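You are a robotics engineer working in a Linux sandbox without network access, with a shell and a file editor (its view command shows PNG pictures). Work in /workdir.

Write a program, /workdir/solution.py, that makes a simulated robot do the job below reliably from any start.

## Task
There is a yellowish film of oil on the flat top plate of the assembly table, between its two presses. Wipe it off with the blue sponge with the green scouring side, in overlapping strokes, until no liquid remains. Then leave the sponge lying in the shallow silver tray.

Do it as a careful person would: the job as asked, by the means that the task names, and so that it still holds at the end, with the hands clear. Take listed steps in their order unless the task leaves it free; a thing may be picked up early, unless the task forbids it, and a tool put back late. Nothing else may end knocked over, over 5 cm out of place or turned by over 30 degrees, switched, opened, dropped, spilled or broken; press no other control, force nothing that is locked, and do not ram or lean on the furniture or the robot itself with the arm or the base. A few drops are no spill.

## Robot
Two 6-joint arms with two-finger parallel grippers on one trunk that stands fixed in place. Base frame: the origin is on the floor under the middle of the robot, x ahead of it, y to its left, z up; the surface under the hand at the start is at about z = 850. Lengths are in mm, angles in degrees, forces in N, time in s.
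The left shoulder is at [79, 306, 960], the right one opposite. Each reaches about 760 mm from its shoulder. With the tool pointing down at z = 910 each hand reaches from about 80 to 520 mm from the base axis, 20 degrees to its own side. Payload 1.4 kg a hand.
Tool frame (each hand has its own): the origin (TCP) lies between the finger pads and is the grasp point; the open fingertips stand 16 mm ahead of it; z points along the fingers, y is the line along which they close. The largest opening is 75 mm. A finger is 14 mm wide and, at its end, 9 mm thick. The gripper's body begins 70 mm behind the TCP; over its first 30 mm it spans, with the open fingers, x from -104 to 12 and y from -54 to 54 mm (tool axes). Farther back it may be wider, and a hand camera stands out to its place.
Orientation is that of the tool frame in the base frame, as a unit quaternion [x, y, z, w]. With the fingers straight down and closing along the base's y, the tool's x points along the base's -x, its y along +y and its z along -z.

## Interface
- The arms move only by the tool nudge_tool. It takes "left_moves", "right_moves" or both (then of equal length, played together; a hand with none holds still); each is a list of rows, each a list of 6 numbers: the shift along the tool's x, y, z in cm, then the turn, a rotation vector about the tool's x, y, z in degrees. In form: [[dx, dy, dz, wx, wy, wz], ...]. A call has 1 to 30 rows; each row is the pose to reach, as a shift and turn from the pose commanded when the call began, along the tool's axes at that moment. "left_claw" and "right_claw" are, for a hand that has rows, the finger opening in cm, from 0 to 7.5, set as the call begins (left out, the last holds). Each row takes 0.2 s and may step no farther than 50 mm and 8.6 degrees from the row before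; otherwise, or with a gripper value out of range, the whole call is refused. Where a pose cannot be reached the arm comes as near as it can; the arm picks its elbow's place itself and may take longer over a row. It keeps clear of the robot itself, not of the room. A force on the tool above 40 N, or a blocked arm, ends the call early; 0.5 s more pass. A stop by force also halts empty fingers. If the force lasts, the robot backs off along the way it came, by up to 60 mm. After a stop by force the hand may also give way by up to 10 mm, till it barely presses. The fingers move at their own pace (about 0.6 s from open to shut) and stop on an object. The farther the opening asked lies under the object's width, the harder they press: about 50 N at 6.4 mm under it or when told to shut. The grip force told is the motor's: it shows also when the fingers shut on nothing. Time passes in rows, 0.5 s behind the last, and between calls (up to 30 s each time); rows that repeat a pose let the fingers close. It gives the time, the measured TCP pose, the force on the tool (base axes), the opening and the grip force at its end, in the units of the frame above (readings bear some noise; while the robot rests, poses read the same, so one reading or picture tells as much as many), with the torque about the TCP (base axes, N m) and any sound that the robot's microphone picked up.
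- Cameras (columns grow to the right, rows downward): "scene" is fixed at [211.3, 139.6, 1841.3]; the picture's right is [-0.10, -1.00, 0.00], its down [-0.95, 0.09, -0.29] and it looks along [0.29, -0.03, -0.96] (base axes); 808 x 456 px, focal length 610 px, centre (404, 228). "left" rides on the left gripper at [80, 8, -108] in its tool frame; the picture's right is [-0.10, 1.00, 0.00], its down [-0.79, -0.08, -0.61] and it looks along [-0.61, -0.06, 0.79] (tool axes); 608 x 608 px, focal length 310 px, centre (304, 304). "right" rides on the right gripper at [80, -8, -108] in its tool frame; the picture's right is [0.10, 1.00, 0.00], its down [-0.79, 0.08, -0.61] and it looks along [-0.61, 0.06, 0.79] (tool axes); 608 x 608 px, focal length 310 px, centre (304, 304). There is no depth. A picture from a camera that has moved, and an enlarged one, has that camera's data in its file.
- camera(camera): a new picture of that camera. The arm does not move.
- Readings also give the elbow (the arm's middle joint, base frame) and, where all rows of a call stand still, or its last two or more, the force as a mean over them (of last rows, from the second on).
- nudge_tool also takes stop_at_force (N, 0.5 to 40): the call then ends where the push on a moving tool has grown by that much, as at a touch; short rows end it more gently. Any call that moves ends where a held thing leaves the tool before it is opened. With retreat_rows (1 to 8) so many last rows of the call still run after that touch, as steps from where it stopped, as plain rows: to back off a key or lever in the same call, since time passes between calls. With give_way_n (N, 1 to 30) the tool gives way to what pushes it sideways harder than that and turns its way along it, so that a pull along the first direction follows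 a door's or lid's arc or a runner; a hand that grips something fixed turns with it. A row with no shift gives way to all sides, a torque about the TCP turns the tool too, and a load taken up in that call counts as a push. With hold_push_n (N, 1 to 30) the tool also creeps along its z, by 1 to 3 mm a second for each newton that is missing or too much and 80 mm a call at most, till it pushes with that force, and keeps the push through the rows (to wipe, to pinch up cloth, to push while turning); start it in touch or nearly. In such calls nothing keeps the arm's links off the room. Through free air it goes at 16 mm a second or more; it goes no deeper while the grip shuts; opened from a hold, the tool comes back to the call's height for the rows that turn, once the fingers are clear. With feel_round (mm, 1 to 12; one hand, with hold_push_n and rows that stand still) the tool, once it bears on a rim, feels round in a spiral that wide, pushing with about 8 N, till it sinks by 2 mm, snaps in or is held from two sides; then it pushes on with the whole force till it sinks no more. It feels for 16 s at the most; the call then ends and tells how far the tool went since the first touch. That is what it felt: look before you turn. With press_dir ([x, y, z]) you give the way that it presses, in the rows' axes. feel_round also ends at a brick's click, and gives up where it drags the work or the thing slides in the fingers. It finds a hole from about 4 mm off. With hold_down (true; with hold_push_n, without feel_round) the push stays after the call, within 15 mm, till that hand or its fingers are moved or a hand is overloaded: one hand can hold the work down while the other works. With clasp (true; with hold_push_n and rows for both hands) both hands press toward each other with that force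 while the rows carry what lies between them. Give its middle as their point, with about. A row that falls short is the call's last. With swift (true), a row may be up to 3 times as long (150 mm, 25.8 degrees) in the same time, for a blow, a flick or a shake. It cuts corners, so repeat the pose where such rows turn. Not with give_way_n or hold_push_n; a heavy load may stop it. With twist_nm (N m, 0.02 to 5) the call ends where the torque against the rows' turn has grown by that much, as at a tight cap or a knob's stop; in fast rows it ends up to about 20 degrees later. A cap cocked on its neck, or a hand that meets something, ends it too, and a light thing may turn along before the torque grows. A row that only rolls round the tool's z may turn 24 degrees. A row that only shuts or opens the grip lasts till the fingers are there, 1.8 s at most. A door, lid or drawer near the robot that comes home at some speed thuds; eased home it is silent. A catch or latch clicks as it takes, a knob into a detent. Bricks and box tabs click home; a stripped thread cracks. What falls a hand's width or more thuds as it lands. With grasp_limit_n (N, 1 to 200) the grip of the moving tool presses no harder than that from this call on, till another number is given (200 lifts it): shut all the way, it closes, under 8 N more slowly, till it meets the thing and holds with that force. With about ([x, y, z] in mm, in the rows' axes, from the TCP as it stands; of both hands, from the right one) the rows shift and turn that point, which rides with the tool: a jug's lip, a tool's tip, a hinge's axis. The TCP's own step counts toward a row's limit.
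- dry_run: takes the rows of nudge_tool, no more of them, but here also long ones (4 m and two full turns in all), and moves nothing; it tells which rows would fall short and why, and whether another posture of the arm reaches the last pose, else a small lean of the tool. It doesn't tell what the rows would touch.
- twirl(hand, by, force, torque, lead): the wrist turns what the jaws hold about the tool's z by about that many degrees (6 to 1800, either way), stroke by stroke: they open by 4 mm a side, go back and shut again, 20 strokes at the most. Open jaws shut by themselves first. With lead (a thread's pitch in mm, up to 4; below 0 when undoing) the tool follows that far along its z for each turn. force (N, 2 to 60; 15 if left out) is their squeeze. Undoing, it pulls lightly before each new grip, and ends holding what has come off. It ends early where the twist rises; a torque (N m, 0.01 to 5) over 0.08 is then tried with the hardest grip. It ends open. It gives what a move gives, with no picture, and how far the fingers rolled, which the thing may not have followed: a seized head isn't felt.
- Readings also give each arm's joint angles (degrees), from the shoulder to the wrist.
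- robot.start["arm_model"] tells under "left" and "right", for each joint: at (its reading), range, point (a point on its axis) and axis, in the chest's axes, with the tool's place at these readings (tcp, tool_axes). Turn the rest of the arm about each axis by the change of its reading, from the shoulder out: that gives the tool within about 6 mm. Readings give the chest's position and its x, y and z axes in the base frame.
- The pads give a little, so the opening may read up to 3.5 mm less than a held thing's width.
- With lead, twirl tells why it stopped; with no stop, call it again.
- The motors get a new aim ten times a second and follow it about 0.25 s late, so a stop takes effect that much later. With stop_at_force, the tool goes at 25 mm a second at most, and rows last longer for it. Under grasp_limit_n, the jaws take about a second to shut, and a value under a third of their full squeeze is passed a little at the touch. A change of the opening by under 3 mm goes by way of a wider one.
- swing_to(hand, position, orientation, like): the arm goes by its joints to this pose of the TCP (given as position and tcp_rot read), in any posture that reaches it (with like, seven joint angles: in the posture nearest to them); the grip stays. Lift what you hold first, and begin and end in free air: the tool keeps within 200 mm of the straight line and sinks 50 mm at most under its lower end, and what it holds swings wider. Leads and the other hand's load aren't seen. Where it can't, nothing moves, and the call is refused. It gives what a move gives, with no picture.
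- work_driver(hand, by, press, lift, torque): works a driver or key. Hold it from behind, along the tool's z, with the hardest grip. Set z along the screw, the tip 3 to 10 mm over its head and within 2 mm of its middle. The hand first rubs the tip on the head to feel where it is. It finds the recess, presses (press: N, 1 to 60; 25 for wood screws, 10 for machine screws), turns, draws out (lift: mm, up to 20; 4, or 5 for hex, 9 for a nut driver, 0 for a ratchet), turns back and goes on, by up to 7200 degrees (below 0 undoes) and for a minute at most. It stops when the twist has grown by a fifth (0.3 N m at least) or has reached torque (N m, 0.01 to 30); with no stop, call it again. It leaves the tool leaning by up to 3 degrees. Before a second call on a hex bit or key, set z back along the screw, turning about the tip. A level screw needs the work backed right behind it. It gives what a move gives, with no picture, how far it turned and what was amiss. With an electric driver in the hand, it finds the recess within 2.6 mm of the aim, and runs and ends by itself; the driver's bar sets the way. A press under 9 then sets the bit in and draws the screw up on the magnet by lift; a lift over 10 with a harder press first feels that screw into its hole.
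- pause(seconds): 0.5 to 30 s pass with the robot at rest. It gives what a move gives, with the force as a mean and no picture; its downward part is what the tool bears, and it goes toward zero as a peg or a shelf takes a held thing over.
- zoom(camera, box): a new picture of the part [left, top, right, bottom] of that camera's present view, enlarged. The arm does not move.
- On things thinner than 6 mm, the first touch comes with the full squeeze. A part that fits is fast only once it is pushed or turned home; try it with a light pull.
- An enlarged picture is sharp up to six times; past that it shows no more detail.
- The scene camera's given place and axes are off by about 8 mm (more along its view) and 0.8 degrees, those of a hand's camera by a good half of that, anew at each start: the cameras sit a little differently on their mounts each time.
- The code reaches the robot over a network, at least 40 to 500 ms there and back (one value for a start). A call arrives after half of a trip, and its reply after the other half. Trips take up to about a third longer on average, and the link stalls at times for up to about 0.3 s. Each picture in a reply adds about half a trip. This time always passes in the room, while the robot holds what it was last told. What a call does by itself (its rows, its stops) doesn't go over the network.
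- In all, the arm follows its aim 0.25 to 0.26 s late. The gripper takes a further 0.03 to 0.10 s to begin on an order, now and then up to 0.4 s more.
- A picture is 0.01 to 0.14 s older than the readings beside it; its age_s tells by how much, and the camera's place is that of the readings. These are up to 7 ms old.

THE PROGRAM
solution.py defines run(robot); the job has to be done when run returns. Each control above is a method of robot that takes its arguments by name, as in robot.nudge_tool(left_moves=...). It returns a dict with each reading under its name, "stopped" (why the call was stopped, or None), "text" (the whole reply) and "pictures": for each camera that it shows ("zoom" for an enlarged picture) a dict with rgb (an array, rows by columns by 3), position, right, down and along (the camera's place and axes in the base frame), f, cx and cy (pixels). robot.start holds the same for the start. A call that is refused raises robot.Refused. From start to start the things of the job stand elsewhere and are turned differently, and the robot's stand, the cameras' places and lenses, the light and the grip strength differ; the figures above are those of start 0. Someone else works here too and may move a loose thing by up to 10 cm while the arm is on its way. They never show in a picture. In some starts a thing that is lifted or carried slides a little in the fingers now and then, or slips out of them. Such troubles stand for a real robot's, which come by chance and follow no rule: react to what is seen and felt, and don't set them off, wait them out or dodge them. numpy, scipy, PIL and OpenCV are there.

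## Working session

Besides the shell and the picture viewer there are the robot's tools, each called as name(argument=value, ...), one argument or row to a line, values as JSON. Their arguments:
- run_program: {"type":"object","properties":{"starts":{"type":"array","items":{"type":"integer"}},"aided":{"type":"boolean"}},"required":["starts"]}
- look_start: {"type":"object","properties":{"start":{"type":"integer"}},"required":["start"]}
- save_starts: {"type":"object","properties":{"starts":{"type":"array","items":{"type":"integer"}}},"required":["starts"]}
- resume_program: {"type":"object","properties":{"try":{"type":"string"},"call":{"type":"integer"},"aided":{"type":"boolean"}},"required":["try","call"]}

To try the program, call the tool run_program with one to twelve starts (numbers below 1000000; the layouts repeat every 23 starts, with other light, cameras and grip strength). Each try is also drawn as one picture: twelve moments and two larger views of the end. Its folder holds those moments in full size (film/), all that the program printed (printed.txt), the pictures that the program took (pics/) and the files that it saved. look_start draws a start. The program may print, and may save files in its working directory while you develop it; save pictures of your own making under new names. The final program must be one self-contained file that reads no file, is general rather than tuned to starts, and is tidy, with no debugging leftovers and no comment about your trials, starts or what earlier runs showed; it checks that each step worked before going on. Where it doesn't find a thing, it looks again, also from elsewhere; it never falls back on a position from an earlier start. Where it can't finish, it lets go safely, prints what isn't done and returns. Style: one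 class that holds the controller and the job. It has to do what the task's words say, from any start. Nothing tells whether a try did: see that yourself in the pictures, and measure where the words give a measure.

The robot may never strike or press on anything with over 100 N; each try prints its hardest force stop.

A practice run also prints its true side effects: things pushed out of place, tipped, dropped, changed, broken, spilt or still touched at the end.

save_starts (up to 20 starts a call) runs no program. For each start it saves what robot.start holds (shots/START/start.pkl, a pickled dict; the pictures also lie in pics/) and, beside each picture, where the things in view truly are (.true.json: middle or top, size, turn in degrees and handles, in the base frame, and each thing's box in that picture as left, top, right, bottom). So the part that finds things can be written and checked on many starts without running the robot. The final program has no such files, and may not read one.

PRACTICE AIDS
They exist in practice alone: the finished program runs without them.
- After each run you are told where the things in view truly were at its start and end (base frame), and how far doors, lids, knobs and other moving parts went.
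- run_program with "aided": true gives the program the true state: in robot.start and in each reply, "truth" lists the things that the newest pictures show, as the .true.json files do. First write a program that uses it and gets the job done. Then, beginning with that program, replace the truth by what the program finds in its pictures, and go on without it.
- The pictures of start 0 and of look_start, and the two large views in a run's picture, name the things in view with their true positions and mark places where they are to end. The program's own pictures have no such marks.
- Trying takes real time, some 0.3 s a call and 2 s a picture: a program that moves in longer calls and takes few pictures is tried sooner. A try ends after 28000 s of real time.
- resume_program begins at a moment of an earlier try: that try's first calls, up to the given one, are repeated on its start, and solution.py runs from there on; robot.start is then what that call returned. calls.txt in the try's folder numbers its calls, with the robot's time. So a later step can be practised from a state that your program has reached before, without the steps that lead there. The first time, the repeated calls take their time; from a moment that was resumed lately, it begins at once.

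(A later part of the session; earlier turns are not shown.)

```bash
cd /workdir/dev; sed -n 1,420p parts/d_cls.py
```

```text
class Wiper:
    """The controller and the job. A step that fails raises an error, and is tried anew."""

    def __init__(self, robot):
        self.robot, self.reading = robot, robot.start
        self.random = np.random.default_rng(0)
        self.scene, self.scene_error = robot.start["pictures"]["scene"], 0.0
        self.command = {hand: self.read_tool(hand) for hand in HANDS}
        self.sag = {hand: np.zeros(6) for hand in HANDS}
        self.lag = {hand: JOINT_LAG for hand in HANDS}
        self.last_way = {hand: np.zeros(6) for hand in HANDS}
        self.offset = {hand: np.zeros(6) for hand in HANDS}
        self.shift, self.sights = np.zeros(3), []
        self.jaws = {hand: JAWS_OPEN for hand in HANDS}
        self.camera_place = {hand: self.calibrate_camera(hand) for hand in HANDS}
        self.registered, self.parked, self.at_sponge = set(), set(), set()
        self.table = self.tray = self.sponge = None
        self.grip = None  # the held sponge's middle and axes in the tool's frame
        self.oil = np.empty((0, 2))
        self.clean = self.stored = False
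        self.slides_left = 2

    # ------------------------------------------------------------ arm control

    def read_tool(self, hand):
        return (np.array(self.reading[hand + "_position"]),
                Rotation.from_quat(self.reading[hand + "_tcp_rot"]).as_matrix())

    def read_joints(self, hand):
        return solve_arm(hand, *self.read_tool(hand))[0]

    def pose(self, hand):
        position, axes = place_tool(hand, self.read_joints(hand) + self.offset[hand])
        return tool_pose(position + self.shift, axes)

    def joints_for(self, hand, poses):
        return solve_arm(hand, poses[..., :3] - self.shift, tool_axes(poses))[0] - self.offset[hand]

    def send(self, hand, joints, jaws=None):
        """Commands a list of joint angles, as rows of tool poses. An elbow that is nearly
        straight is moved slowly, or the hand would dip."""
        joints = np.vstack([solve_arm(hand, *self.command[hand])[0],
                            np.clip(joints, JOINT_LOW - JOINT_SPARE, JOINT_HIGH + JOINT_SPARE)])
        steps, shifts = np.abs(np.diff(joints, axis=0)), np.diff(place_tool(hand, joints)[0], axis=0)
        elbow_pace = np.interp((joints[1:, 2] + joints[:-1, 2]) / 2, (34, 50, 70), (0.3, 1.2, 8))
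        splits = 1 + np.max([np.linalg.norm(shifts, axis=1) / 40, steps.sum(1) / 8,
                             steps[:, 2] / elbow_pace], 0).astype(int)
        joints = np.vstack([np.linspace(start, end, count + 1)[1:]
                            for start, end, count in zip(joints, joints[1:], splits)])
        options = {}
        if jaws is not None:
            self.jaws[hand], options = jaws, {hand + "_claw": jaws / 10}
        if jaws == JAWS_HOLD:
            options = {hand + "_claw": 0.0, "grasp_limit_n": GRIP_FORCE}
        self.parked.discard(hand)
        for part in np.array_split(joints, 1 + len(joints) // 29):
            positions, axes = place_tool(hand, np.vstack([part, part[-1]]))
            origin, frame = self.command[hand]
            rows = np.hstack([(positions - origin) @ frame / 10,
                              Rotation.from_matrix(frame.T @ axes).as_rotvec(degrees=True)])
            self.reading = self.robot.nudge_tool(**{hand + "_moves": rows.tolist()}, **options)
            self.command[hand], options = (positions[-1], axes[-1]), {}
            stop = self.reading["stopped"]
            if stop or "out of reach" in self.reading["text"]:
                self.reset(hand)
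                if stop:
                    raise InterruptedError(f"the {hand} arm was stopped ({stop})")
                raise RuntimeError(f"the {hand} arm fell short")

    def anchor(self, hand):
        """Commands the last pose outright, so that small errors of the rows do not add up."""
        position, axes = self.command[hand]
        with suppress(self.robot.Refused):
            self.reading = self.robot.swing_to(
                hand=hand, position=position.tolist(), like=self.reading[hand + "_joint angles"],
                orientation=Rotation.from_matrix(axes).as_quat().tolist())

    def reset(self, hand):
        """Begins afresh from where a hindered arm is, without what the hindrance has taught."""
        self.sag[hand], self.last_way[hand] = np.zeros((2, 6))
        self.lag[hand], self.command[hand] = JOINT_LAG, self.read_tool(hand)
        self.anchor(hand)

    def follow(self, hand, poses, step, press=(0.0, 0.0), jaws=None):
        """Moves along straight lines through poses, leading each soft joint by its friction and
        by what it yields to a downward press (N, at the beginning and at the end)."""
        poses = np.vstack([self.pose(hand), poses])
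        legs = np.diff(poses, axis=0)
        counts = np.maximum(np.linalg.norm(legs[:, :3], axis=1) / step,
                            np.linalg.norm(legs[:, 3:], axis=1) / (step / 4))
        counts = np.maximum(np.ceil(counts), 1 + np.ceil(np.ptp(press))).astype(int)
        path = np.vstack([poses[0]] + [np.linspace(start, end, count + 1)[1:]
                                       for start, end, count in zip(poses, poses[1:], counts)])
        joints = self.joints_for(hand, path)
        way, turning_point, leads = self.last_way[hand], joints[0], []
        for angles in joints[1:]:
            moves = np.abs(angles - turning_point) > 0.1
            way = np.where(moves, np.sign(angles - turning_point), way)
            turning_point = np.where(moves, angles, turning_point)
            leads.append(self.sag[hand] + way * self.lag[hand])
        self.last_way[hand], joints = way, joints[1:]
        heights = place_tool(hand, joints)[0][:, 2]
        levers = np.stack([place_tool(hand, joints + change)[0][:, 2] - heights
                           for change in np.eye(6)], -1) * 180 / np.pi
        forces = np.linspace(*press, len(joints) + 1)[1:, None]
        self.send(hand, joints + leads - forces * levers / JOINT_STIFFNESS, jaws)

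    def settle(self, hand, pose, tolerance):
        """Corrects the arm, in free air, until it reads the pose; learns its sag and friction."""
        goal = np.clip(self.joints_for(hand, pose), JOINT_LOW, JOINT_HIGH)
        for attempt in range(6):
            way, angles = self.last_way[hand], self.read_joints(hand)
            aim = solve_arm(hand, *self.command[hand])[0]
            surprise = np.clip(aim - angles - self.sag[hand] - way * self.lag[hand], -1, 1)
            bent = np.interp(angles[2], (45, 65), (0, 1))
            friction = surprise / 2 * np.where(way * surprise < 0, 1, bent)
            self.sag[hand] = np.clip(self.sag[hand] + surprise - friction, -2, 2)
            self.lag[hand] = np.clip(self.lag[hand] + way * friction, 0, 3 * JOINT_LAG)
            miss = np.linalg.norm(place_tool(hand, goal)[0] - self.read_tool(hand)[0])
            if attempt == 5 or (miss < tolerance and np.abs(goal - angles).max() < tolerance / 2):
                break
            off = np.abs(goal - angles) > tolerance * np.array([1, 1, 1, 2, 2, 4]) / 20
            way = self.last_way[hand] = np.where(off, np.sign(goal - angles), way)
            self.send(hand, [np.where(off, goal + self.sag[hand] + way * self.lag[hand], aim)])
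        if miss > tolerance + 10:
            self.reset(hand)
            raise RuntimeError(f"the {hand} hand did not get where it was sent")

    def go(self, hand, pose, step, tolerance, jaws=None):
        self.follow(hand, pose, step, jaws=jaws)
        self.settle(hand, pose, tolerance)

    def set_jaws(self, hand, jaws):
        self.send(hand, [solve_arm(hand, *self.command[hand])[0]] * 3, jaws)

    def holds(self, hand):
        return self.reading[hand + "_opening"] > 25 and self.reading[hand + "_grip_force"] > 0.8

    # ------------------------------------------------------------ planning

    def minimise(self, cost, low, high, count=400, rounds=8):
        """The cheapest point between two bounds and its cost, by a narrowing random search."""
        low, high = np.array(low, float), np.array(high, float)
        points = np.vstack([(low + high) / 2, self.random.uniform(low, high, (4 * count, len(low)))])
        for level in range(rounds):
            costs = cost(points)
            best = points[np.argsort(costs)[:count // 12]]
            noise = self.random.normal(0, 0.14 * 0.65 ** level, (count, len(low))) * (high - low)
            points = np.vstack([best, np.clip(self.random.choice(best, count) + noise, low, high)])
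        return best[0], costs.min()

    def balls(self, hand, poses, jaws):
        centres, radii = arm_balls(hand, poses[..., :3] - self.shift, tool_axes(poses), jaws)
        return centres + self.shift, radii

    def robot_room(self, hand, poses, centres, radii):
        """The least room that an arm's balls leave to the rest of the robot and to joint limits."""
        other, = set(HANDS) - {hand}
        around, sizes = self.balls(other, self.pose(other), self.jaws[other])
        box = np.stack([(around.T - sizes).min(1), (around.T + sizes).max(1)], -1).ravel()
        joints = self.joints_for(hand, poses)
        shoulder, elbow = solve_arm(hand, poses[..., :3] - self.shift, tool_axes(poses))[1][:2]
        count = 2 * len(FINGER_BALLS) + len(BODY_BALLS)
        tool = centres[..., :count, :] - self.shift
        own = np.minimum(segment_distance(tool, shoulder, elbow) - UPPER_ARM_RADIUS,
                         box_distance(tool, [TRUNK]))
        rooms = (box_distance(centres, [box]) - radii, own - radii[:count] + TIGHT,
                 TIGHT + 4 * np.minimum(joints - JOINT_LOW - 1, JOINT_HIGH - joints))
        return np.min([room.min(-1) for room in rooms], 0)

    def room(self, hand, poses, jaws, height=None, grip=None):
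        """The least room that poses leave: to the presses, the table, the tray and the robot.
        With a height, all of the hand and its load has to stay that far up."""
        centres, radii = self.balls(hand, poses, jaws)
        rooms = [self.robot_room(hand, poses, centres, radii)[..., None]]
        if grip is not None:
            corners = rectangle(SPONGE[:2], 50)[0]
            corners = np.c_[corners, np.full(len(corners), -SPONGE_REST)] @ grip[1].T + grip[0]
            load = carry_points(poses[..., :3], tool_axes(poses), corners)
            centres, radii = np.concatenate([centres, load], -2), np.append(radii, 0 * corners[:, 0])
        local = into_frame(self.table, centres)
        rooms.append(box_distance(local, FIXTURES) - radii)
        above = np.hypot(shortfall(local[..., 0], 0), local[..., 2] - TABLE_Z)
        above = np.where(local[..., 2] > TABLE_Z, above, local[..., 2] - TABLE_Z) - radii
        rooms.append(above[..., 2:] if height is None else above + ROOMY - height)
        if self.tray is not None:
            tray = [(-TRAY_RIM[0], TRAY_RIM[0], -TRAY_RIM[1], TRAY_RIM[1], TABLE_Z, TRAY_RIM_Z)]
            camera = slice(2 * len(FINGER_BALLS), 2 * len(FINGER_BALLS) + 2)
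            rooms.append(box_distance(into_frame(self.tray, centres[..., camera, :]), tray)
                         - radii[camera] + TIGHT)
        return np.min([room.min(-1) for room in rooms], 0)

    def hiding(self, hand, poses, targets):
        """How much an arm at these poses, with its load, is in the way of the scene camera's view
        of some points of the table."""
        camera = self.scene_camera()
        centres, radii = self.balls(hand, poses, self.jaws[hand])
        if self.grip is not None:
            sponge = carry_points(poses[:, :3], tool_axes(poses), self.grip[0][None])
            centres, radii = np.hstack([centres, sponge]), np.append(radii, 50)
        pixels = project(camera, np.c_[targets, np.full(len(targets), TABLE_Z)])
        scale = camera["f"] / ((centres - camera["position"]) @ camera["along"])
        apart = np.linalg.norm(project(camera, centres)[:, :, None] - pixels, axis=-1)
        return shortfall((apart / scale[..., None] - radii[:, None]).min(1), 35).mean(1)

    def travel(self, hand, goal, tolerance=4.0, jaws=None):
        """Goes to a pose round the presses; a held sponge stays low and over the table."""
        start, holding = self.pose(hand), self.grip is not None
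        height = CARRY_HEIGHT if holding else FREE_HEIGHT
        wanted = ROOMY if hand in self.registered else 2 * ROOMY
        spread = np.array([110, 110, 20, 35, 12, 12] if holding else [150, 150, 70, 45, 15, 25])
        parts, widest = np.linspace(0, 1, 9)[1:, None], max(abs(start[1]), WIDEST)

        def route(detours):
            ends = np.zeros((len(detours), 1, 6))
            poses = np.linspace(start, goal, 4) + np.hstack([ends, detours.reshape(-1, 2, 6), ends])
            poses[:, 1:3, :2] = np.clip(poses[:, 1:3, :2], (NEAREST, -widest), (np.inf, widest))
            legs = np.diff(poses, axis=1)
            return poses[:, :-1, None] + parts * legs[:, :, None], effort(legs)

        def cost(detours):
            samples, lengths = route(detours)
            room = self.room(hand, samples, self.jaws[hand], height + ROOMY - wanted, self.grip)
            trouble = (shortfall(room, wanted) / 5) ** 2
            if holding:
                trouble += (shortfall(into_frame(self.table, samples[..., :2])[..., 0], 15) / 5) ** 2
            return dot(lengths, 1 + trouble.mean(-1))

        least = min(self.room(hand, np.array([start, goal]), self.jaws[hand]).min() - 4, TIGHT)
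        for scale in (1.0, 1.5, 2.0):
            detour, limits = np.zeros(12), scale * np.tile(spread, 2)
            if scale > 1 or cost(detour[None])[0] > 1.3 * effort(goal - start):
                detour = self.minimise(cost, -limits, limits, 72, 10)[0]
            samples = route(detour[None])[0][0]
            if self.room(hand, samples, self.jaws[hand]).min() > least:
                self.follow(hand, samples[:, -1], STEADY if holding else FAST, jaws=jaws)
                self.settle(hand, goal, tolerance)
                return
        raise RuntimeError(f"there is no free way for the {hand} hand")

    def work_area(self):
        return from_frame(self.table, grid((240, 0), 200, 50).reshape(-1, 2))

    def park(self, hand):
        """Takes an empty hand off the table and out of the scene camera's view of it."""
        here = self.pose(hand)

        def poses(points):
            return np.insert(points, 4, 0, axis=-1) * [1, SIDE[hand], 1, SIDE[hand], 1, 1]

        def cost(points):
            room = self.room(hand, poses(points), JAWS_OPEN, FREE_HEIGHT - 2 * ROOMY)
            return (shortfall(room, 3 * ROOMY) + 20 * self.hiding(hand, poses(points), self.work_area())
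                    + 0.02 * effort(poses(points) - here) + 0.1 * (points[:, 0] - points[:, 1]))

        best = self.minimise(cost, (NEAREST, 120, 925, -70, 0), (340, WIDEST, 1000, 40, 30), 96, 7)[0]
        self.travel(hand, poses(best), 15.0)
        self.anchor(hand)
        self.parked.add(hand)

    def sponge_z(self, sponge):
        cases = [tray_gap(self.tray, sponge) >= -2, astride(self.tray, sponge)]
        return SPONGE_REST + np.select(cases, [TABLE_Z, LEANING_Z], TRAY_FLOOR_Z)

    def grasp_room(self, hand, sponges):
        """The room for grasping sponges (x, y, heading) along their heading."""
        z = self.sponge_z(sponges)
        poses = np.stack([beside(sponges, z, offset) for offset in (GRIP, HOVER)], -2)
        return self.room(hand, poses, JAWS_OPEN).min(-1)

    def free_floor(self, sponges):
        """How far sponges (x, y, yaw) lie from the presses' feet, the tray and the table's edge."""
        outline = into_frame(self.table, from_frame(sponges[..., None, :], sponge_outline()))
        feet = FIXTURES[FIXTURES[:, 4] == TABLE_Z, :4]
        return np.min([box_distance(outline, feet).min(-1), outline[..., 0].min(-1) + 10,
                       tray_gap(self.tray, sponges)], 0)

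    def plan_place(self, hand, grip):
        """The tool's poses over the tray and for letting go, and what they cost."""
        visible = self.visible(self.scene_camera(), ())

        def plan(points):
            lying = np.c_[from_frame(self.tray, points[:, :2]), points[:, 2]]
            axes, gap = attitude(points[:, 2:5]), points[:, 5]
            lowest = np.abs(axes[:, 2, :2]) @ (SPONGE[:2] - 3)
            middle = np.c_[lying[:, :2], TRAY_FLOOR_Z + lowest + gap] + SPONGE_REST * axes[..., 2]
            tool = axes @ grip[1].T
            down = tool_pose(middle - tool @ grip[0], tool)
            outward = down[:, :2] - ARM_BASE[:2] * (1, SIDE[hand])
            way = np.c_[-0.25 * outward / np.linalg.norm(outward, axis=1)[:, None], 1 + 0 * gap]
            over = down.copy()
            over[:, :3] += way * (TABLE_Z + CARRY_HEIGHT - TRAY_FLOOR_Z - gap)[:, None]
            return lying, np.stack([over, down], 1)

        def cost(points):
            lying, poses = plan(points)
            margin, room = tray_margin(self.tray, lying), self.room(hand, poses, JAWS_RELEASE).min(1)
            top = from_frame(lying[:, None], np.c_[sponge_outline()[::5], [TRAY_RIM_Z + 16] * 4])
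            hidden = 1 - self.look_up(visible, project(self.scene_camera(), top)).mean(1)
            return (0.3 * shortfall(margin, 22) + shortfall(margin, 11) + 2 * shortfall(margin, 4)
                    + 0.3 * shortfall(room, ROOMY) + shortfall(room, 14) + 4 * shortfall(room, TIGHT)
                    + 0.25 * np.linalg.norm(points[:, 3:5], axis=1) + 0.5 * points[:, 5] + 5 * hidden)

        limits = np.array([75, 30, 90, 22, 15])
        best, price = self.minimise(cost, (*-limits, 0), (*limits, 12), 600, 11)
        return plan(best[None])[1][0], price

    def plan_drag(self, hand, goal_cost):
        """Where to press on the sponge's top, where to draw it to, and what that costs."""
        z, parts = self.sponge_z(self.sponge), np.linspace(0, 1, 4)[:, None]

        def plan(points):
            sponges, tilt = self.sponge + parts * points[:, None, :3], TOOL_TILT + points[:, 6:]
            pressed = np.concatenate([from_frame(sponges, points[:, None, 3:5]),
                                      points[:, None, 5:6] + sponges[..., 2:] - self.sponge[2]], -1)
            return sponges, np.concatenate([beside(pressed[:, :1], z, HOVER, tilt),
                                            beside(pressed, z, UP * PRESS_HEIGHT, tilt)], 1)

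        def cost(points):
            sponges, poses = plan(points)
            room = self.room(hand, poses, JAWS_PRESS).min(1)
            tips = points[:, None, 3:5] + turn([(6, 20), (6, -20)], points[:, 5:6] - self.sponge[2])
            on_top = (SPONGE[:2] - np.abs(tips)).min((1, 2))
            pull = points[:, :2] / (np.linalg.norm(points[:, :2], axis=1)[:, None] + 1)
            lean = SPONGE_TIPPING * turn(pull[:, None], -sponges[..., 2])
            bearing = np.maximum(tips.min(1)[:, None] + lean, -tips.max(1)[:, None] - lean)
            upright = (SPONGE[:2] - bearing).min((1, 2))
            return (0.5 * shortfall(room, 1.3 * ROOMY) + 3 * shortfall(room, 14)
                    + 2 * shortfall(on_top, 10) + 3 * shortfall(upright, 10)
                    + 0.08 * np.linalg.norm(points[:, 3:5], axis=1) + 0.1 * np.abs(points[:, 6])
                    + 0.03 * np.linalg.norm(points[:, :3] * [1, 1, 2], axis=1) + goal_cost(sponges))

        limits = np.array([170, 170, 75, 34, 20, 110, 10])
        best, price = self.minimise(cost, -limits, limits, 360, 12)
        return plan(best[None])[1][0], price

    def plan_strokes(self, hand):
        """A zigzag of overlapping sideways strokes over all oil seen, as poses of the tool.
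        Its points are shifted, and drawn inward, as far as the tray and the presses demand."""
        middle, best = (self.oil.min(0) + self.oil.max(0)) / 2, (np.inf, None)
        shifts, shares = np.mgrid[-30:16:5, 1:0.3:-0.2].reshape(2, -1)
        for heading in np.arange(-60.0, 61.0, 6.0):
            spread = turn(self.oil - middle, -heading)
            low, high = spread.min(0) - STROKE_OVERRUN, spread.max(0) + STROKE_OVERRUN
            count = max(3, 1 + int(np.ceil((high[0] - low[0]) / STROKE_PITCH)))
            points = np.array([np.c_[lane + shifts, side * shares]
                               for index, lane in enumerate(np.linspace(low[0], high[0], count))
                               for side in np.linspace(low[1], high[1], 5)[::(-1) ** index]])
            sponges = np.insert(middle + turn(points, heading), 2, heading, axis=-1)
            poses = self.holding_poses(sponges, 0.0)
            room = self.room(hand, poses, JAWS_HOLD)
            trouble = (shortfall(self.free_floor(sponges), 14) + shortfall(room, 15)
                       + 0.05 * shortfall(room, ROOMY) + 0.3 * np.abs(shifts) + 25 * (1 - shares))
            price = trouble.min(1).sum() + 0.05 * abs(heading - self.pose(hand)[3])
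            if price < best[0]:
                best = (price, poses[np.arange(len(points)), trouble.argmin(1)])
        return best[1]

    def holding_poses(self, sponges, height):
        """The tool's poses that hold the sponge level at (x, y, heading), this far up."""
        tool = attitude(sponges[..., 2:] * [1, 0, 0]) @ self.grip[1].T
        middle = np.concatenate([sponges[..., :2], 0 * sponges[..., 2:]], -1)
        return tool_pose(middle + UP * (TABLE_Z + SPONGE_REST + height) - tool @ self.grip[0], tool)

    # ------------------------------------------------------------ looking

    def in_tool_frame(self, hand, picture):
        position, axes = self.read_tool(hand)
        return {**picture, "position": (picture["position"] - position) @ axes,
                **{name: picture[name] @ axes for name in ("right", "down", "along")}}

    def calibrate_camera(self, hand):
        """The hand camera's place on the tool, from where it sees the open fingertips."""
        picture = self.in_tool_frame(hand, self.robot.start["pictures"][hand])
        pixels, strength = find_fingertips(picture, hand)
        lines = [sight_line(picture, pixel) for pixel in pixels]
        across = [np.eye(3) - np.outer(line, line) for line in lines]
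        tips = [FINGERTIP * [1, side * SIDE[hand], 1] for side in (1, -1)]
        place = np.linalg.solve(sum(across), sum(a @ tip for a, tip in zip(across, tips)))
        trusted = strength > 0.3 and np.linalg.norm(place - picture["position"]) < 16
        return place if trusted else picture["position"]

    def hand_picture(self, hand):
        """A new picture of a hand's camera, with the camera's data in the tool's frame."""
        picture = self.robot.camera(camera=hand)["pictures"][hand]
        return {**self.in_tool_frame(hand, picture), "position": self.camera_place[hand]}

    def scene_camera(self):
        return moved_along(self.scene, self.scene_error)

    def visible(self, picture, hands):
        """The part of a picture in which neither presses nor these arms hide the table."""
        mask = np.ones(picture["rgb"].shape[:2], np.float32)
        for box in FIXTURES if self.table is not None else ():
            corners = np.stack(np.meshgrid(*box.reshape(3, 2)), -1).reshape(8, 3)
            corners = from_frame(self.table, corners)
            if ((corners - picture["position"]) @ picture["along"]).min() > 50:
                hull = cv2.convexHull(project(picture, corners).astype(np.int32))
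                cv2.fillConvexPoly(mask, hull, 0)
        for hand in hands:
            centres, radii = self.balls(hand, self.pose(hand), self.jaws[hand])
            depths = (centres - picture["position"]) @ picture["along"]
            for pixel, radius, depth in zip(project(picture, centres), radii + 14, depths):
                cv2.circle(mask, pixel.astype(int).tolist(), int(radius * picture["f"] / depth), 0, -1)
        return mask

    @staticmethod
    def look_up(mask, pixels):
        return ndimage.map_coordinates(mask, [pixels[..., 1], pixels[..., 0]], order=0)

    def scene_picture(self, centre=None, radius=0.0):
        """A new picture of the scene camera; enlarged, if a place on the table is given."""
        if centre is None:
            picture = self.robot.camera(camera="scene")["pictures"]["scene"]
        else:
            point, size = np.append(centre[:2], TABLE_Z), np.array(self.scene["rgb"].shape[1::-1])
            half = radius * self.scene["f"] / ((point - self.scene["position"]) @ self.scene["along"])
            half = np.minimum(half * size / size[1], size / 2)
```

```bash
cd /workdir/dev; sed -n 421,820p parts/d_cls.py
```

```text
            middle = np.clip(project(self.scene_camera(), point), half, size - half)
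            box = np.round(np.append(middle - half, middle + half)).astype(int).tolist()
            picture = self.robot.zoom(camera="scene", box=box)["pictures"]["zoom"]
        picture = moved_along(picture, self.scene_error)
        return {**picture, "seen": self.visible(picture, HANDS)}

    def views(self):
        """Pictures in which to look for a thing: the scene camera's, then a hand's from above."""
        yield self.scene_picture()
        yield self.scene_picture(from_frame(self.table, (250, 0)), 300)
        if self.grip is not None:
            return
        for x, y, heading in ((10, -20, 0), (10, 20, 45), (170, -10, 10)):
            place = from_frame(self.table, (x, y, TABLE_Z + 130))
            self.travel("right", np.append(place, (heading, 0, 12)))
            picture, pose = self.hand_picture("right"), self.pose("right")
            axes, seen = tool_axes(pose), np.ones(picture["rgb"].shape[:2], np.float32)
            seen[int(picture["cy"]) - 45:] = 0
            self.park("right")
            yield {**picture, **{name: axes @ picture[name] for name in ("right", "down", "along")},
                   "position": pose[:3] + axes @ picture["position"], "seen": seen}

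    def locate_table(self):
        for _ in range(2):
            self.scene_error = 0.0
            picture = self.scene_picture()
            table, score, distance = find_table({**picture, "seen": 0 * picture["seen"] + 1})
            if score > 0.24:
                self.table, self.scene_error = table, distance
                return
        raise RuntimeError("the table was not found")

    def locate_tray(self):
        for picture in self.views():
            tray, score = find_tray(picture, from_frame(self.table, (290, 0)), 260)
            if score > 0.33:
                self.tray = refine_tray(self.scene_picture(tray, 150), tray)
                return
        raise RuntimeError("the tray was not found")

    def tray_moved(self):
        """Tells whether the tray, of which an arm may hide a part, is seen at another place."""
        tray, score = find_tray(self.scene_picture(), self.tray, 120)
        return score > 0.18 and not same_place(tray, self.tray, 10)

    def locate_sponge(self):
        """Finds the sponge, and tells whether it still lies where it was last seen."""
        for picture in self.views():
            sponge, share = find_sponge(picture, from_frame(self.table, (270, 0)), 330, 3,
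                                        np.arange(0, 180, 6.0), TABLE_Z + SPONGE_REST)
            if share > 0.15:
                break
        else:
            raise RuntimeError("the sponge was not found")
        closer, share = find_sponge(self.scene_picture(sponge, 85), sponge, 14, 1,
                                    sponge[2] + np.arange(-12, 12.1, 1), self.sponge_z(sponge))
        before, self.sponge = self.sponge, closer if share > 0.15 else sponge
        return before is not None and same_place(self.sponge, before, 5)

    def oil_in(self, picture, least, smallest):
        """Patches of oil between the presses, as lists of points, the plainest first."""
        cells = grid(from_frame(self.table, (200, 0)), 220, 2)
        local = into_frame(self.table, cells)
        sponge = np.any(sponge_colours(picture["rgb"]), 0)
        covered = (top_view(picture, picture["seen"] * ~sponge, cells, TABLE_Z) < 0.99)
        bare = (~ndimage.binary_dilation(covered, iterations=4) & (local[..., 0] > 6)
                & (np.abs(local[..., 1]) < 200)
                & (np.abs(into_frame(self.tray, cells)) > TRAY_RIM + 10).any(-1))
        if not bare.any():
            return []
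        oil, yellow = find_oil(picture, cells, bare, least)
        labels, count = ndimage.label(oil)
        patches = [labels == label for label in range(1, count + 1)]
        patches = sorted((patch for patch in patches if 4 * patch.sum() >= smallest),
                         key=lambda patch: -yellow[patch].sum())
        return [cells[patch] for patch in patches]

    def locate_oil(self):
        for picture in self.views():
            patches = self.oil_in(picture, 0.06, 500)
            if patches:
                self.oil = np.vstack([self.oil, patches[0]])
                return

    def sight(self, hand):
        """A hand's look at the lying sponge, beside what the scene camera has seen of it."""
        pose, joints = self.pose(hand), self.read_joints(hand)
        middle = np.append(self.sponge[:2], self.sponge_z(self.sponge))
        lying, tool = attitude([self.sponge[2], 0, 0]), tool_axes(pose)
        seen = fit_sponge(self.hand_picture(hand), (middle - pose[:3]) @ tool, tool.T @ lying)
        if seen is None:
            raise RuntimeError(f"the {hand} hand does not see the sponge where it lay")
        return {"hand": hand, "joints": joints, "seen": seen, "middle": middle, "lying": lying,
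                "flat": max(tray_gap(self.tray, self.sponge), tray_margin(self.tray, self.sponge)) > 0}

    def accept(self, sight, most_shift, most_turn):
        """Fits the joints' offsets and the scene's shift anew, with most weight on this look."""
        hand = sight["hand"]
        moved, turned = map(np.linalg.norm, sight_error(sight, self.offset[hand], self.shift))
        if moved > most_shift or turned > most_turn:
            self.registered.discard(hand)
            self.sights = [old for old in self.sights if old["hand"] != hand]
            raise RuntimeError("the sponge is not where it lay")
        self.sights = [old for old in self.sights if old["flat"]] + [sight]
        doubts = np.concatenate([JOINT_DOUBT, JOINT_DOUBT, SCENE_DOUBT])

        def unpack(values):
            return dict(zip(HANDS, values[:12].reshape(2, 6))), np.append(values[12:], 0)

        def misfit(values):
            (offsets, shift), errors = unpack(values), [values / doubts]
            for each in self.sights:
                place, rotation = sight_error(each, offsets[each["hand"]], shift)
                errors += [place / (0.6 if each is sight else 2.5), rotation / 0.9]
            return np.concatenate(errors)

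        self.offset, self.shift = unpack(least_squares(misfit, 0 * doubts).x)
        self.registered.add(hand)

    def register(self, hand):
        """Ties a hand's readings to the scene, by a look at the sponge from a safe distance."""
        z, wanted = self.sponge_z(self.sponge), HOVER + self.random.uniform((-30, -15, 15), (0, 15, 35))

        def poses(points):
            headings = np.c_[np.tile(self.sponge[:2], (len(points), 1)), points[:, 3]]
            return beside(headings, z, points[:, :3])

        def cost(points):
            room = self.room(hand, poses(points), JAWS_OPEN)
            return shortfall(room, 2 * ROOMY) + 0.05 * np.linalg.norm(points[:, :3] - wanted, axis=1)

        best = self.minimise(cost, (-170, -50, 70, -100), (-40, 50, 95, 100), 200, 6)[0]
        self.travel(hand, poses(best[None])[0], jaws=JAWS_OPEN)
        sight = self.sight(hand)
        self.park(hand)
        if not self.locate_sponge():
            raise RuntimeError("the sponge has been moved")
        self.accept(sight, 60, 14)

    def align(self, hand):
        """Sharpens the registration by a close look, unless the sponge has been moved."""
        self.accept(self.sight(hand), 14, 8)

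    def check_grip(self, hand):
        """Measures how the sponge sits between the fingers."""
        pressed_in = np.clip(2 * SPONGE[1] - self.reading[hand + "_opening"], 0, 20)
        seen = fit_sponge(self.hand_picture(hand), *self.grip, SPONGE_PINCH * pressed_in)
        if seen is None or not self.holds(hand):
            raise RuntimeError("the sponge is not between the fingers")
        self.grip = seen
        middle, axes = self.planned_grip()
        turned = np.degrees(Rotation.from_matrix(axes.T @ seen[1]).magnitude())
        if np.linalg.norm(seen[0] - middle) > 16 or turned > 14:
            raise RuntimeError("the sponge has slid in the fingers")

    # ------------------------------------------------------------ the job

    @staticmethod
    def planned_grip():
        axes = tool_axes(beside((0, 0, 0), 0, GRIP)).T
        return -axes @ GRIP, axes

    def drag(self, goal_cost):
        """Draws the lying sponge to a better place, with the fingertips on its top."""
        plans = {hand: self.plan_drag(hand, goal_cost) for hand in HANDS}
        hand = min(HANDS, key=lambda hand: plans[hand][1] - 4 * (hand in self.registered))
        if hand not in self.registered:
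            self.register(hand)
            plans[hand] = self.plan_drag(hand, goal_cost)
        poses = plans[hand][0]
        if self.room(hand, poses, JAWS_PRESS).min() < TIGHT / 2:
            raise RuntimeError("the sponge is out of reach")
        self.travel(hand, poses[0], jaws=JAWS_PRESS)
        self.align(hand)
        self.at_sponge.add(hand)
        self.go(hand, poses[1] + 16 * RISE, STEADY, 2.5)
        self.follow(hand, poses[1], 2 * CREEP)
        self.follow(hand, poses[1], SLOW, (0, DRAG_FORCE))
        self.follow(hand, poses[2:], SLOW, (DRAG_FORCE, DRAG_FORCE))
        self.follow(hand, poses[-1], SLOW, (DRAG_FORCE, 0))
        self.let_go(hand)

    def drag_within_reach(self, hand):
        def goal_cost(sponges):
            ends = sponges[:, -1]
            room = np.maximum(self.grasp_room(hand, ends), self.grasp_room(hand, ends + (0, 0, 180)))
            floor = np.maximum(self.free_floor(sponges), tray_margin(self.tray, sponges))
            oil = self.oil[::8]
            to_oil = box_distance(into_frame(ends[:, None], np.tile(oil, (len(ends), 1, 1))),
                                  [np.stack([-SPONGE[:2], SPONGE[:2]], -1).ravel()])
            return (shortfall(room, 1.6 * ROOMY) + shortfall(floor[:, -1], 20)
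                    + shortfall(floor.min(1), np.minimum(floor[:, 0], 8))
                    + 0.3 * shortfall(to_oil.min(1, initial=50), 10))

        self.drag(goal_cost)

    def drag_into_tray(self):
        def goal_cost(sponges):
            margin = tray_margin(self.tray, sponges[:, -1])
            return 0.5 * shortfall(margin, 18) + 2 * shortfall(margin, 9)

        self.drag(goal_cost)

    def pick(self, hand, sponge):
        z = self.sponge_z(sponge)
        self.travel(hand, beside(sponge, z, HOVER), jaws=JAWS_OPEN)
        self.align(hand)
        self.go(hand, beside(sponge, z, POISED), STEADY, 1.5)
        self.align(hand)
        self.settle(hand, beside(sponge, z, POISED), 1.5)
        self.at_sponge.add(hand)
        self.go(hand, beside(sponge, z, GRIP), SLOW, 2.5)
        self.set_jaws(hand, JAWS_HOLD)
        self.grip = self.planned_grip()

    def clearance(self, hand):
        """How far the held sponge's lowest point is above the table."""
        pose = self.pose(hand)
        corners = sponge_slab(-SPONGE_REST) @ self.grip[1].T + self.grip[0]
        return carry_points(pose[:3], tool_axes(pose), corners)[:, 2].min() - TABLE_Z

    def lift(self, hand):
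        rise = CARRY_HEIGHT - self.clearance(hand)
        if rise > 8:
            pose = self.pose(hand)
            self.go(hand, pose + np.append(turn((-0.15 * rise, 0, rise), pose[3]), (0, 0, 0)), SLOW, 5.0)
        self.check_grip(hand)

    def stroke(self, hand):
        """Wipes over the oil in a zigzag, and back the same way."""
        poses = self.plan_strokes(hand)
        self.travel(hand, poses[0] + CARRY_HEIGHT * RISE)
        self.follow(hand, poses[0], SLOW)
        self.follow(hand, poses[0], SLOW, (0, WIPE_FORCE))
        poses += np.clip(self.pose(hand)[2] - poses[0, 2], -8, 4) * RISE
        self.follow(hand, np.vstack([poses[1:], poses[-2::-1]]), STEADY, (WIPE_FORCE, WIPE_FORCE))
        self.follow(hand, self.pose(hand), SLOW, (WIPE_FORCE, 0))
        self.lift(hand)

    def step_aside(self, hand, targets):
        """Takes the held sponge to where neither it nor the arm hides these points of the table."""
        here = self.pose(hand)

        def plan(points):
            sponges = np.c_[from_frame(self.table, points[:, :2]), points[:, 2]]
            return sponges, self.holding_poses(sponges, CARRY_HEIGHT)

        def cost(points):
            sponges, poses = plan(points)
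            return (0.5 * self.hiding(hand, poses, targets) + shortfall(self.free_floor(sponges), 10)
                    + shortfall(self.room(hand, poses, JAWS_HOLD), ROOMY) + 0.01 * effort(poses - here))

        best = self.minimise(cost, (35, -190, -90), (300, 190, 90), 200, 7)[0]
        self.travel(hand, plan(best[None])[1][0])

    def oil_left(self, least, smallest):
        """Looks closely at the wiped place, and notes oil that is still there."""
        middle = self.oil.mean(0)
        patches = self.oil_in(self.scene_picture(middle, 130), least, smallest)
        left = [patch for patch in patches if np.linalg.norm(patch.mean(0) - middle) < 95]
        self.oil = np.vstack([self.oil] + left)
        return bool(left)

    def wipe(self, hand):
        """Wipes until a clear view shows no oil."""
        if not len(self.oil):
            self.step_aside(hand, self.sponge[None, :2])
            self.locate_oil()
        if not len(self.oil):
            raise RuntimeError("no oil was found")
        for _ in range(4):
            if self.tray_moved():
                self.locate_tray()
            self.stroke(hand)
            self.step_aside(hand, self.oil[::max(1, len(self.oil) // 25)])
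            if not self.oil_left(0.035, 24):
                self.clean = True
                return
        raise RuntimeError("oil is still left")

    def place(self, hand):
        """Lays the sponge into the tray; plans anew if it slides or the tray moves on the way."""
        for wary in (True, True, False, False):
            self.locate_tray()
            grip, ((over, down), _) = self.grip, self.plan_place(hand, self.grip)
            if self.room(hand, down, JAWS_RELEASE) < 0:
                raise RuntimeError(f"the tray is out of the {hand} hand's reach")
            self.travel(hand, over, 2.5)
            self.check_grip(hand)
            if np.linalg.norm(self.grip[0] - grip[0]) < 4 and not (wary and self.tray_moved()):
                break
            self.step_aside(hand, from_frame(self.tray, grid((0, 0), 100, 50).reshape(-1, 2)))
        else:
            raise RuntimeError("the sponge could not be brought over the tray")
        self.go(hand, (over + down) / 2, CREEP, 2.5)
        self.follow(hand, down, CREEP)
        self.let_go(hand)

    def use_sponge(self, hand):
        """Wipes with the held sponge and puts it away; goes on after a stop if it is still held."""
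        for _ in range(4):
            try:
                self.lift(hand)
                if not self.clean:
                    self.wipe(hand)
                self.place(hand)
                return
            except InterruptedError as stop:
                print(f"Checking the grip: {stop}.")
                if self.grip is None:
                    return

    def held_place(self, hand):
        """The held sponge's place (x, y, heading)."""
        pose = self.pose(hand)
        axes = tool_axes(pose)
        return np.append(pose[:2] + (axes @ self.grip[0])[:2], angles_of(axes @ self.grip[1])[0])

    def set_down(self, hand):
        """Lowers a held sponge into the tray if it is right over that, else to the table."""
        if astride(self.tray, self.held_place(hand)):
            with suppress(RuntimeError):
                self.step_aside(hand, self.tray[None, :2])
        ground = self.sponge_z(self.held_place(hand)) - SPONGE_REST
        drop = max(TABLE_Z + self.clearance(hand) - ground, 0)
        self.follow(hand, self.pose(hand) - drop * RISE, 2 * CREEP)

    def let_go(self, hand):
        """Opens the fingers if they hold the sponge, and lifts them clear of it."""
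        self.grip = None
        if self.jaws[hand] == JAWS_HOLD:
            self.set_jaws(hand, JAWS_RELEASE)
        pose = self.pose(hand)
        rise = TABLE_Z + SPONGE_REST + HOVER[2] - pose[2]
        if rise > 10:
            self.follow(hand, pose + np.append(turn((-0.3 * rise, 0, rise), pose[3]), (0, 0, 0)), SLOW)
        self.at_sponge.discard(hand)

    def withdraw(self):
        """Leaves both hands empty and out of the way."""
        for hand in sorted(set(HANDS) - self.parked, key=HANDS.index):
            if hand in self.at_sponge:
                if self.grip is not None and self.holds(hand):
                    self.set_down(hand)
                self.let_go(hand)
            self.park(hand)

    def survey(self):
        """Looks at the table with the hands out of the way."""
        self.stored = False
        if self.table is None:
            self.locate_table()
            self.parked = {hand for hand in HANDS
                           if self.hiding(hand, self.pose(hand)[None], self.work_area()) < 0.2}
        self.withdraw()
        self.locate_tray()
        self.locate_sponge()
        self.stored = tray_margin(self.tray, self.sponge) > 2
        if not len(self.oil):
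            self.locate_oil()
        elif self.clean and self.oil_left(0.05, 100):
            self.clean = False

    def advance(self):
        """Does the next part of the job."""
        mostly_in = (np.abs(into_frame(self.tray, self.sponge[:2])) < TRAY_INSIDE - 15).all()
        if self.clean and mostly_in and self.slides_left:
            self.slides_left -= 1
            self.drag_into_tray()
            return
        prices = {hand: self.plan_place(hand, self.planned_grip())[1] for hand in HANDS}
        hand = min(HANDS, key=lambda hand: prices[hand] - 5 * (hand == "right"))
        ways = self.sponge + [(0, 0, 0), (0, 0, 180)]
        if self.grasp_room(hand, ways).max() < 18:
            self.drag_within_reach(hand)
        elif hand not in self.registered:
            self.register(hand)
        else:
            self.pick(hand, ways[self.grasp_room(hand, ways).argmax()])
            if astride(self.tray, self.sponge):
                self.lift(hand)  # to be set down on the table and gripped anew, square
            else:
                self.use_sponge(hand)

    def run(self):
        for last in np.arange(20) >= 17:
            try:
                self.survey()
                if last or (self.clean and self.stored):
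                    break
                self.advance()
            except (RuntimeError, InterruptedError, self.robot.Refused) as setback:
                print(f"Trying anew: {setback}.")
        print("The oil is wiped off." if self.clean else "Not done: the oil is not wiped off.")
        print("The sponge lies in the tray." if self.stored
              else "Not done: the sponge does not lie in the tray.")


def run(robot):
    Wiper(robot).run()
```

```bash
cd /workdir/dev; cat t1.py; echo ------; cat geo.py; echo ------; cat dbg.py; echo -----; cat v5.py; echo ----; cat t2.py
```

```text
import geo,time,pickle; from main import *
np.set_printoptions(precision=1,suppress=True,linewidth=170)
R=[]
for s in range(52):
    p=geo.load(s)['pictures']['scene']; p['seen']=np.ones((456,808)); t=time.time(); f,sc,d=find_table(p); o=geo.off(s)[:2]+[350,-40]; t=time.time()-t
    p=moved_along(p,d); c=from_frame(f,[260,0]); tr,ts=find_tray(p,c,260); tr=refine_tray(p,tr)
    sp,ss=find_sponge(p,c,290,3,np.arange(0,180,6.)); sp,ss=find_sponge(p,sp,8,1,sp[2]+np.arange(-8,8.1,1))
    T=np.array(geo.TRAY[s%23]); C,y=geo.sponge_of(geo.truth(s))
    R.append(np.r_[f-[*o,0],sc*100,d,into_frame(f,tr[:2])-(T[:2]-o),wrap(tr[2]-f[2]-T[2],180),into_frame(f,sp[:2])-(C[:2]-o),wrap(sp[2]-f[2]-y,180),t])
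R=np.array(R); print('   fx fy fyaw score d | tray dx dy dyaw | sponge dx dy dyaw | t'); print(R.mean(0),R.std(0),R.min(0),R.max(0),sep='\n'); print(np.abs(R[:,5:11]).argmax(0))
------
import numpy as np, cv2, pickle, json
def proj(p,P):
    d=np.asarray(P,float)-p['position']
    z=d@p['along']
    return np.stack([p['cx']+p['f']*(d@p['right'])/z,p['cy']+p['f']*(d@p['down'])/z],-1)
def back(p,uv,z):
    uv=np.asarray(uv,float)
    r=p['along']+((uv[...,0:1]-p['cx'])*p['right']+(uv[...,1:2]-p['cy'])*p['down'])/p['f']
    return p['position']+r*((z-p['position'][2])/r[...,2:3])
def ortho(p,z,x0=250,x1=950,y0=-550,y1=400,res=1.5):
    xs=np.arange(x1,x0,-res); ys=np.arange(y1,y0,-res)
    X,Y=np.meshgrid(xs,ys,indexing='ij')
    uv=proj(p,np.stack([X,Y,np.full_like(X,z)],-1)).astype(np.float32)
    return cv2.remap(p['rgb'],uv[...,0]-.5,uv[...,1]-.5,cv2.INTER_LINEAR)
def load(s):
    return pickle.load(open(f'/workdir/shots/{s}/start.pkl','rb'))
def truth(s):
    return json.load(open(f'/workdir/shots/{s}/pics/000_scene.true.json'))['things']
OFF={0:(0,0),1:(-50,0),2:(0,-150),3:(0,50),4:(-50,0),5:(-50,-100),6:(0,-50),7:(50,0),8:(-50,-100),9:(-50,0),10:(50,0),11:(100,-50),12:(0,0),13:(-50,0),14:(50,50),15:(0,-50),16:(0,50),17:(0,-50),18:(50,-50),19:(0,0),20:(-50,100),21:(0,-50),22:(50,50)}
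def off(s): return np.array([*OFF[s%23],0.])
from PIL import Image
def pic(path):
    path=path.replace('.png','')
    p=json.load(open(path+'.json'))
    for k in('position','right','down','along'): p[k]=np.array(p[k])
    p['rgb']=np.array(Image.open(path+'.png').convert('RGB'))
    return p
TRAY={0: (650.0, -79.0, 88.0), 1: (658.0, -46.0, -131.0), 2: (768.0, -217.0, 97.0), 3: (597.0, -77.0, 89.0), 4: (666.0, -73.0, -86.0), 5: (716.0, -63.0, 8.0), 6: (716.0, -147.0, -87.0), 7: (651.0, -141.0, -86.0), 8: (726.0, -138.0, -64.0), 9: (624.0, -132.0, 97.0), 10: (701.0, -157.0, -128.0), 11: (759.0, -186.0, -109.0), 12: (676.0, -123.0, 37.0), 13: (675.0, -93.0, -122.0), 14: (721.0, 137.0, 9.0), 15: (696.0, 27.0, -105.0), 16: (712.0, 22.0, 151.0), 17: (701.0, 45.0, 147.0), 18: (748.0, -134.0, -162.0), 19: (654.0, -48.0, -47.0), 20: (678.0, 0.0, 172.0), 21: (759.0, -167.0, -59.0), 22: (707.0, 74.0, -103.0)}
def sponge_of(t):
    t=[x for x in t if x['name']=='sponge'][0]
    C=np.array(t['corners']); e=[C[(i+1)%4]-C[i] for i in range(4)]; L=[np.hypot(*v[:2]) for v in e]; v=e[int(np.argmax(L))]
    return np.array(t['centre']),np.degrees(np.arctan2(v[1],v[0]))%180
------


import pickle, traceback
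np.set_printoptions(precision=1,suppress=True,linewidth=200)
OUT=open('dbg.txt','w'); _print=print
def print(*a):
    _print(*a,file=OUT,flush=True)
    if not str(a[0]).lstrip()[:1].isdigit(): _print(*a)
LOG=[]; TRUTH={}; DEPTH=[0]
def note(r):
    for t in r.get('truth') or []:
        if t['name']=='sponge':
            C=np.array(t['corners']); e=[C[(i+1)%4]-C[i] for i in range(4)]; v=e[int(np.argmax([np.hypot(*v[:2]) for v in e]))]
            TRUTH['raw']=t; TRUTH['s']=np.r_[t['centre'],np.degrees(np.arctan2(v[1],v[0]))%180,t['top_z']]
        if t['name']=='weighing tray' and 'top' in t: TRUTH['t']=np.r_[t['top'][:2],t['yaw']]
class Spy:
    def __init__(s,r): s.r=r; s.start=r.start; s.Refused=r.Refused; note(r.start)
    def __getattr__(s,n):
        def f(**k):
            r=getattr(s.r,n)(**k); note(r)
            if 'reach' in r['text'] or 'sound' in r['text'] or 'heard' in r['text']: print('   !!',[l for l in r['text'].split('\n') if 'reach' in l or 'sound' in l or 'heard' in l])
            return r
        return f
def trace(name):
    f=getattr(Wiper,name)
    def g(s,*a,**k):
        DEPTH[0]+=1
        try: out=f(s,*a,**k)
        finally: DEPTH[0]-=1
        h=a[0] if a and isinstance(a[0],str) else None; x=''
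        if name in('settle','travel','go'): x='want %s err %s room %.0f'%(a[1],s.pose(h)-a[1],s.room(h,s.pose(h),s.jaws[h]))
        if name=='follow': x='err %s press %s F %s true %s'%(s.pose(h)-np.atleast_2d(a[1])[-1],a[3] if len(a)>3 else '',s.reading[h+'_force'],TRUTH.get('s'))
        if name=='send': x='cmd %s read %s ik %s'%(solve_arm(h,*s.command[h])[0],np.delete(s.reading[h+'_joint angles'],2),s.read_joints(h))
        if name=='sight': x='err %s %s true %s'%(*sight_error(out,s.offset[h],s.shift),TRUTH.get('s'))
        if name=='accept': k=a[0]['hand']; x='off %s shift %s resid %s'%(s.offset[k],s.shift,sight_error(a[0],s.offset[k],s.shift))
        if name=='tray_moved': x='%s %s'%(out,find_tray(LOG[-1][3],s.tray,120))
        if name=='oil_in': x=str([(4*len(p),p.mean(0)) for p in out])+(' view %.2f'%s.look_up(a[0]['seen'],project(a[0],np.c_[s.oil,0*s.oil[:,0]+850])).mean() if len(s.oil) else '')
        if name=='check_grip':
            m,A=s.planned_grip(); p=s.pose(h); T=tool_axes(p)
            x='off %s rot %s grip %s/%s believed %s true %s'%(A.T@(s.grip[0]-m),angles_of(A.T@s.grip[1]),s.reading[h+'_opening'],s.reading[h+'_grip_force'],np.r_[p[:3]+T@s.grip[0],angles_of(T@s.grip[1])],TRUTH.get('s'))
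        if name=='locate_sponge': x='%s true %s margin %.1f truemargin %.1f'%(s.sponge,TRUTH.get('s'),tray_margin(s.tray,s.sponge),tray_margin(TRUTH['t'],TRUTH['s'][[0,1,3]]) if len(TRUTH)==3 else np.nan)
        if name=='locate_tray': x='%s true %s'%(s.tray,TRUTH.get('t'))
        if name=='locate_table': x='%s %s'%(s.table,s.scene_error)
        if name=='locate_oil': x='%d mm2 %s'%(4*len(s.oil),(s.oil.min(0),s.oil.max(0)) if len(s.oil) else '')
        if name=='oil_left': x=str(out)
        if name=='plan_place': x='%s price %.1f'%(out[0][1],out[1])
        if name in('hand_picture','scene_picture'):
            import inspect; LOG.append((inspect.stack()[1].function,h or 'zoom',dict(table=s.table,tray=s.tray,sponge=s.sponge,oil=s.oil,grip=s.grip,pose=s.pose(h) if h else None,time=s.reading['time_s'],read=s.read_tool(h) if h else None,way=s.last_way.get(h),force=s.reading.get(str(h)+'_force')),{**out,'seen':out['seen'].astype(bool)} if 'seen' in out else out,dict(TRUTH))); return out
        print('%5.1f %s%s %s %s'%(s.reading['time_s'],' '*DEPTH[0],name,(h or ' ')[0],x)); return out
    setattr(Wiper,name,g)
for n in 'send travel go follow sight accept oil_in set_down tray_moved check_grip locate_sponge locate_tray locate_table locate_oil oil_left plan_place hand_picture scene_picture register drag pick stroke step_aside place park let_go anchor'.split(): trace(n)
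def run(robot):
    try: Wiper(Spy(robot)).run()
    except Exception: print(traceback.format_exc())
    pickle.dump(LOG,open('log.pkl','wb'))
-----
import sys; from v2 import *
ims=[];lab=[]
for pat in sys.argv[1:]:
  for name,log in logs(pat):
    last=[e for e in log if e[0]=='oil_left']; first=[e for e in log if e[0]=='views' ][1]
    if not last: continue
    tag,c,st,p,t=last[-1]; cells=grid(st['oil'].mean(0),110,1)
    v0=top_view(first[3],first[3]['rgb'],cells,850)[::-1,::-1].astype(np.uint8)
    v=top_view(p,p['rgb'],cells,850)[::-1,::-1].astype(np.uint8)
    tag,c,st,p,t=[e for e in log if e[0]=='locate_tray'][-1]
    w=top_view(p,p['rgb'],grid(st['tray'],132,1.2),866)[::-1,::-1].astype(np.uint8)
    ims+=[v0.copy(),v.copy(),enh(v)[0],w.copy()]; lab+=[name,'after','yellowness','tray']
mont(ims,8,lab).save('a.png')
----
import geo,time,sys; from main import *
np.set_printoptions(precision=0,suppress=True,linewidth=190)
class Fake:
    Refused=ValueError
    def __init__(s,n): s.start=geo.load(n)
def setup(n):
    w=Wiper(Fake(n)); o=geo.off(n)[:2]; w.table=np.r_[o+[350,-40],0.]; w.tray=np.array(geo.TRAY[n%23]); c,y=geo.sponge_of(geo.truth(n)); w.sponge=np.r_[c[:2],y]
    g=grid(o+[468,-35],36,4).reshape(-1,2); w.oil=g[np.linalg.norm(g-g.mean(0),axis=1)<38]
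    return w
if __name__=='__main__':
  for n in (map(int,sys.argv[1:]) if sys.argv[1:] else range(23)):
    w=setup(n); t=time.time(); g=w.planned_grip(); P={h:w.plan_place(h,g) for h in HANDS}; h=min(HANDS,key=lambda h:P[h][1]-5*(h=='right')); d=P[h][0][1]
    A=tool_axes(d); mid=d[:3]+A@g[0]; S=A@g[1]; ang=angles_of(S); ly=np.r_[(mid-16*S[:,2])[:2],ang[0]]
    ways=w.sponge+[(0,0,0),(0,0,180)]; gr=w.grasp_room(h,ways).max(); line=''
    if gr<18:
        def drag(goal_cost):
            global line
            pl={k:w.plan_drag(k,goal_cost) for k in HANDS}; k=min(HANDS,key=lambda k:pl[k][1]); p=pl[k][0]
            line='drag %s %.0f room %.0f from %s at %s by %s J3 %.0f'%(k[0],pl[k][1],w.room(k,p,36).min(),p[1,[0,1,3,5]],into_frame(w.sponge,p[1,:2]),(p[-1]-p[1])[[0,1,3]],w.joints_for(k,p)[:,2].min())
        w.drag=drag; w.drag_within_reach(h)
    w.grip=g; st=w.plan_strokes(h)
    gap=(sponge_slab(-16)@S.T+mid)[:,2].min()-854; print('J3 %s gap %.0f'%(w.joints_for(h,P[h][0])[:,2],gap),'%2d %s price %3.0f/%3.0f margin %2.0f room %s ang %s | grasp %3.0f %s | strokes head %.0f n %d len %s room %.0f | %.1fs'%(n,h[0],P['right'][1],P['left'][1],tray_margin(w.tray,ly),w.room(h,P[h][0],72),ang,gr,line,st[0,3],len(st),np.linalg.norm(np.diff(st[:,:2],axis=0),axis=1)[::2],w.room(h,st,55).min(),time.time()-t))
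```

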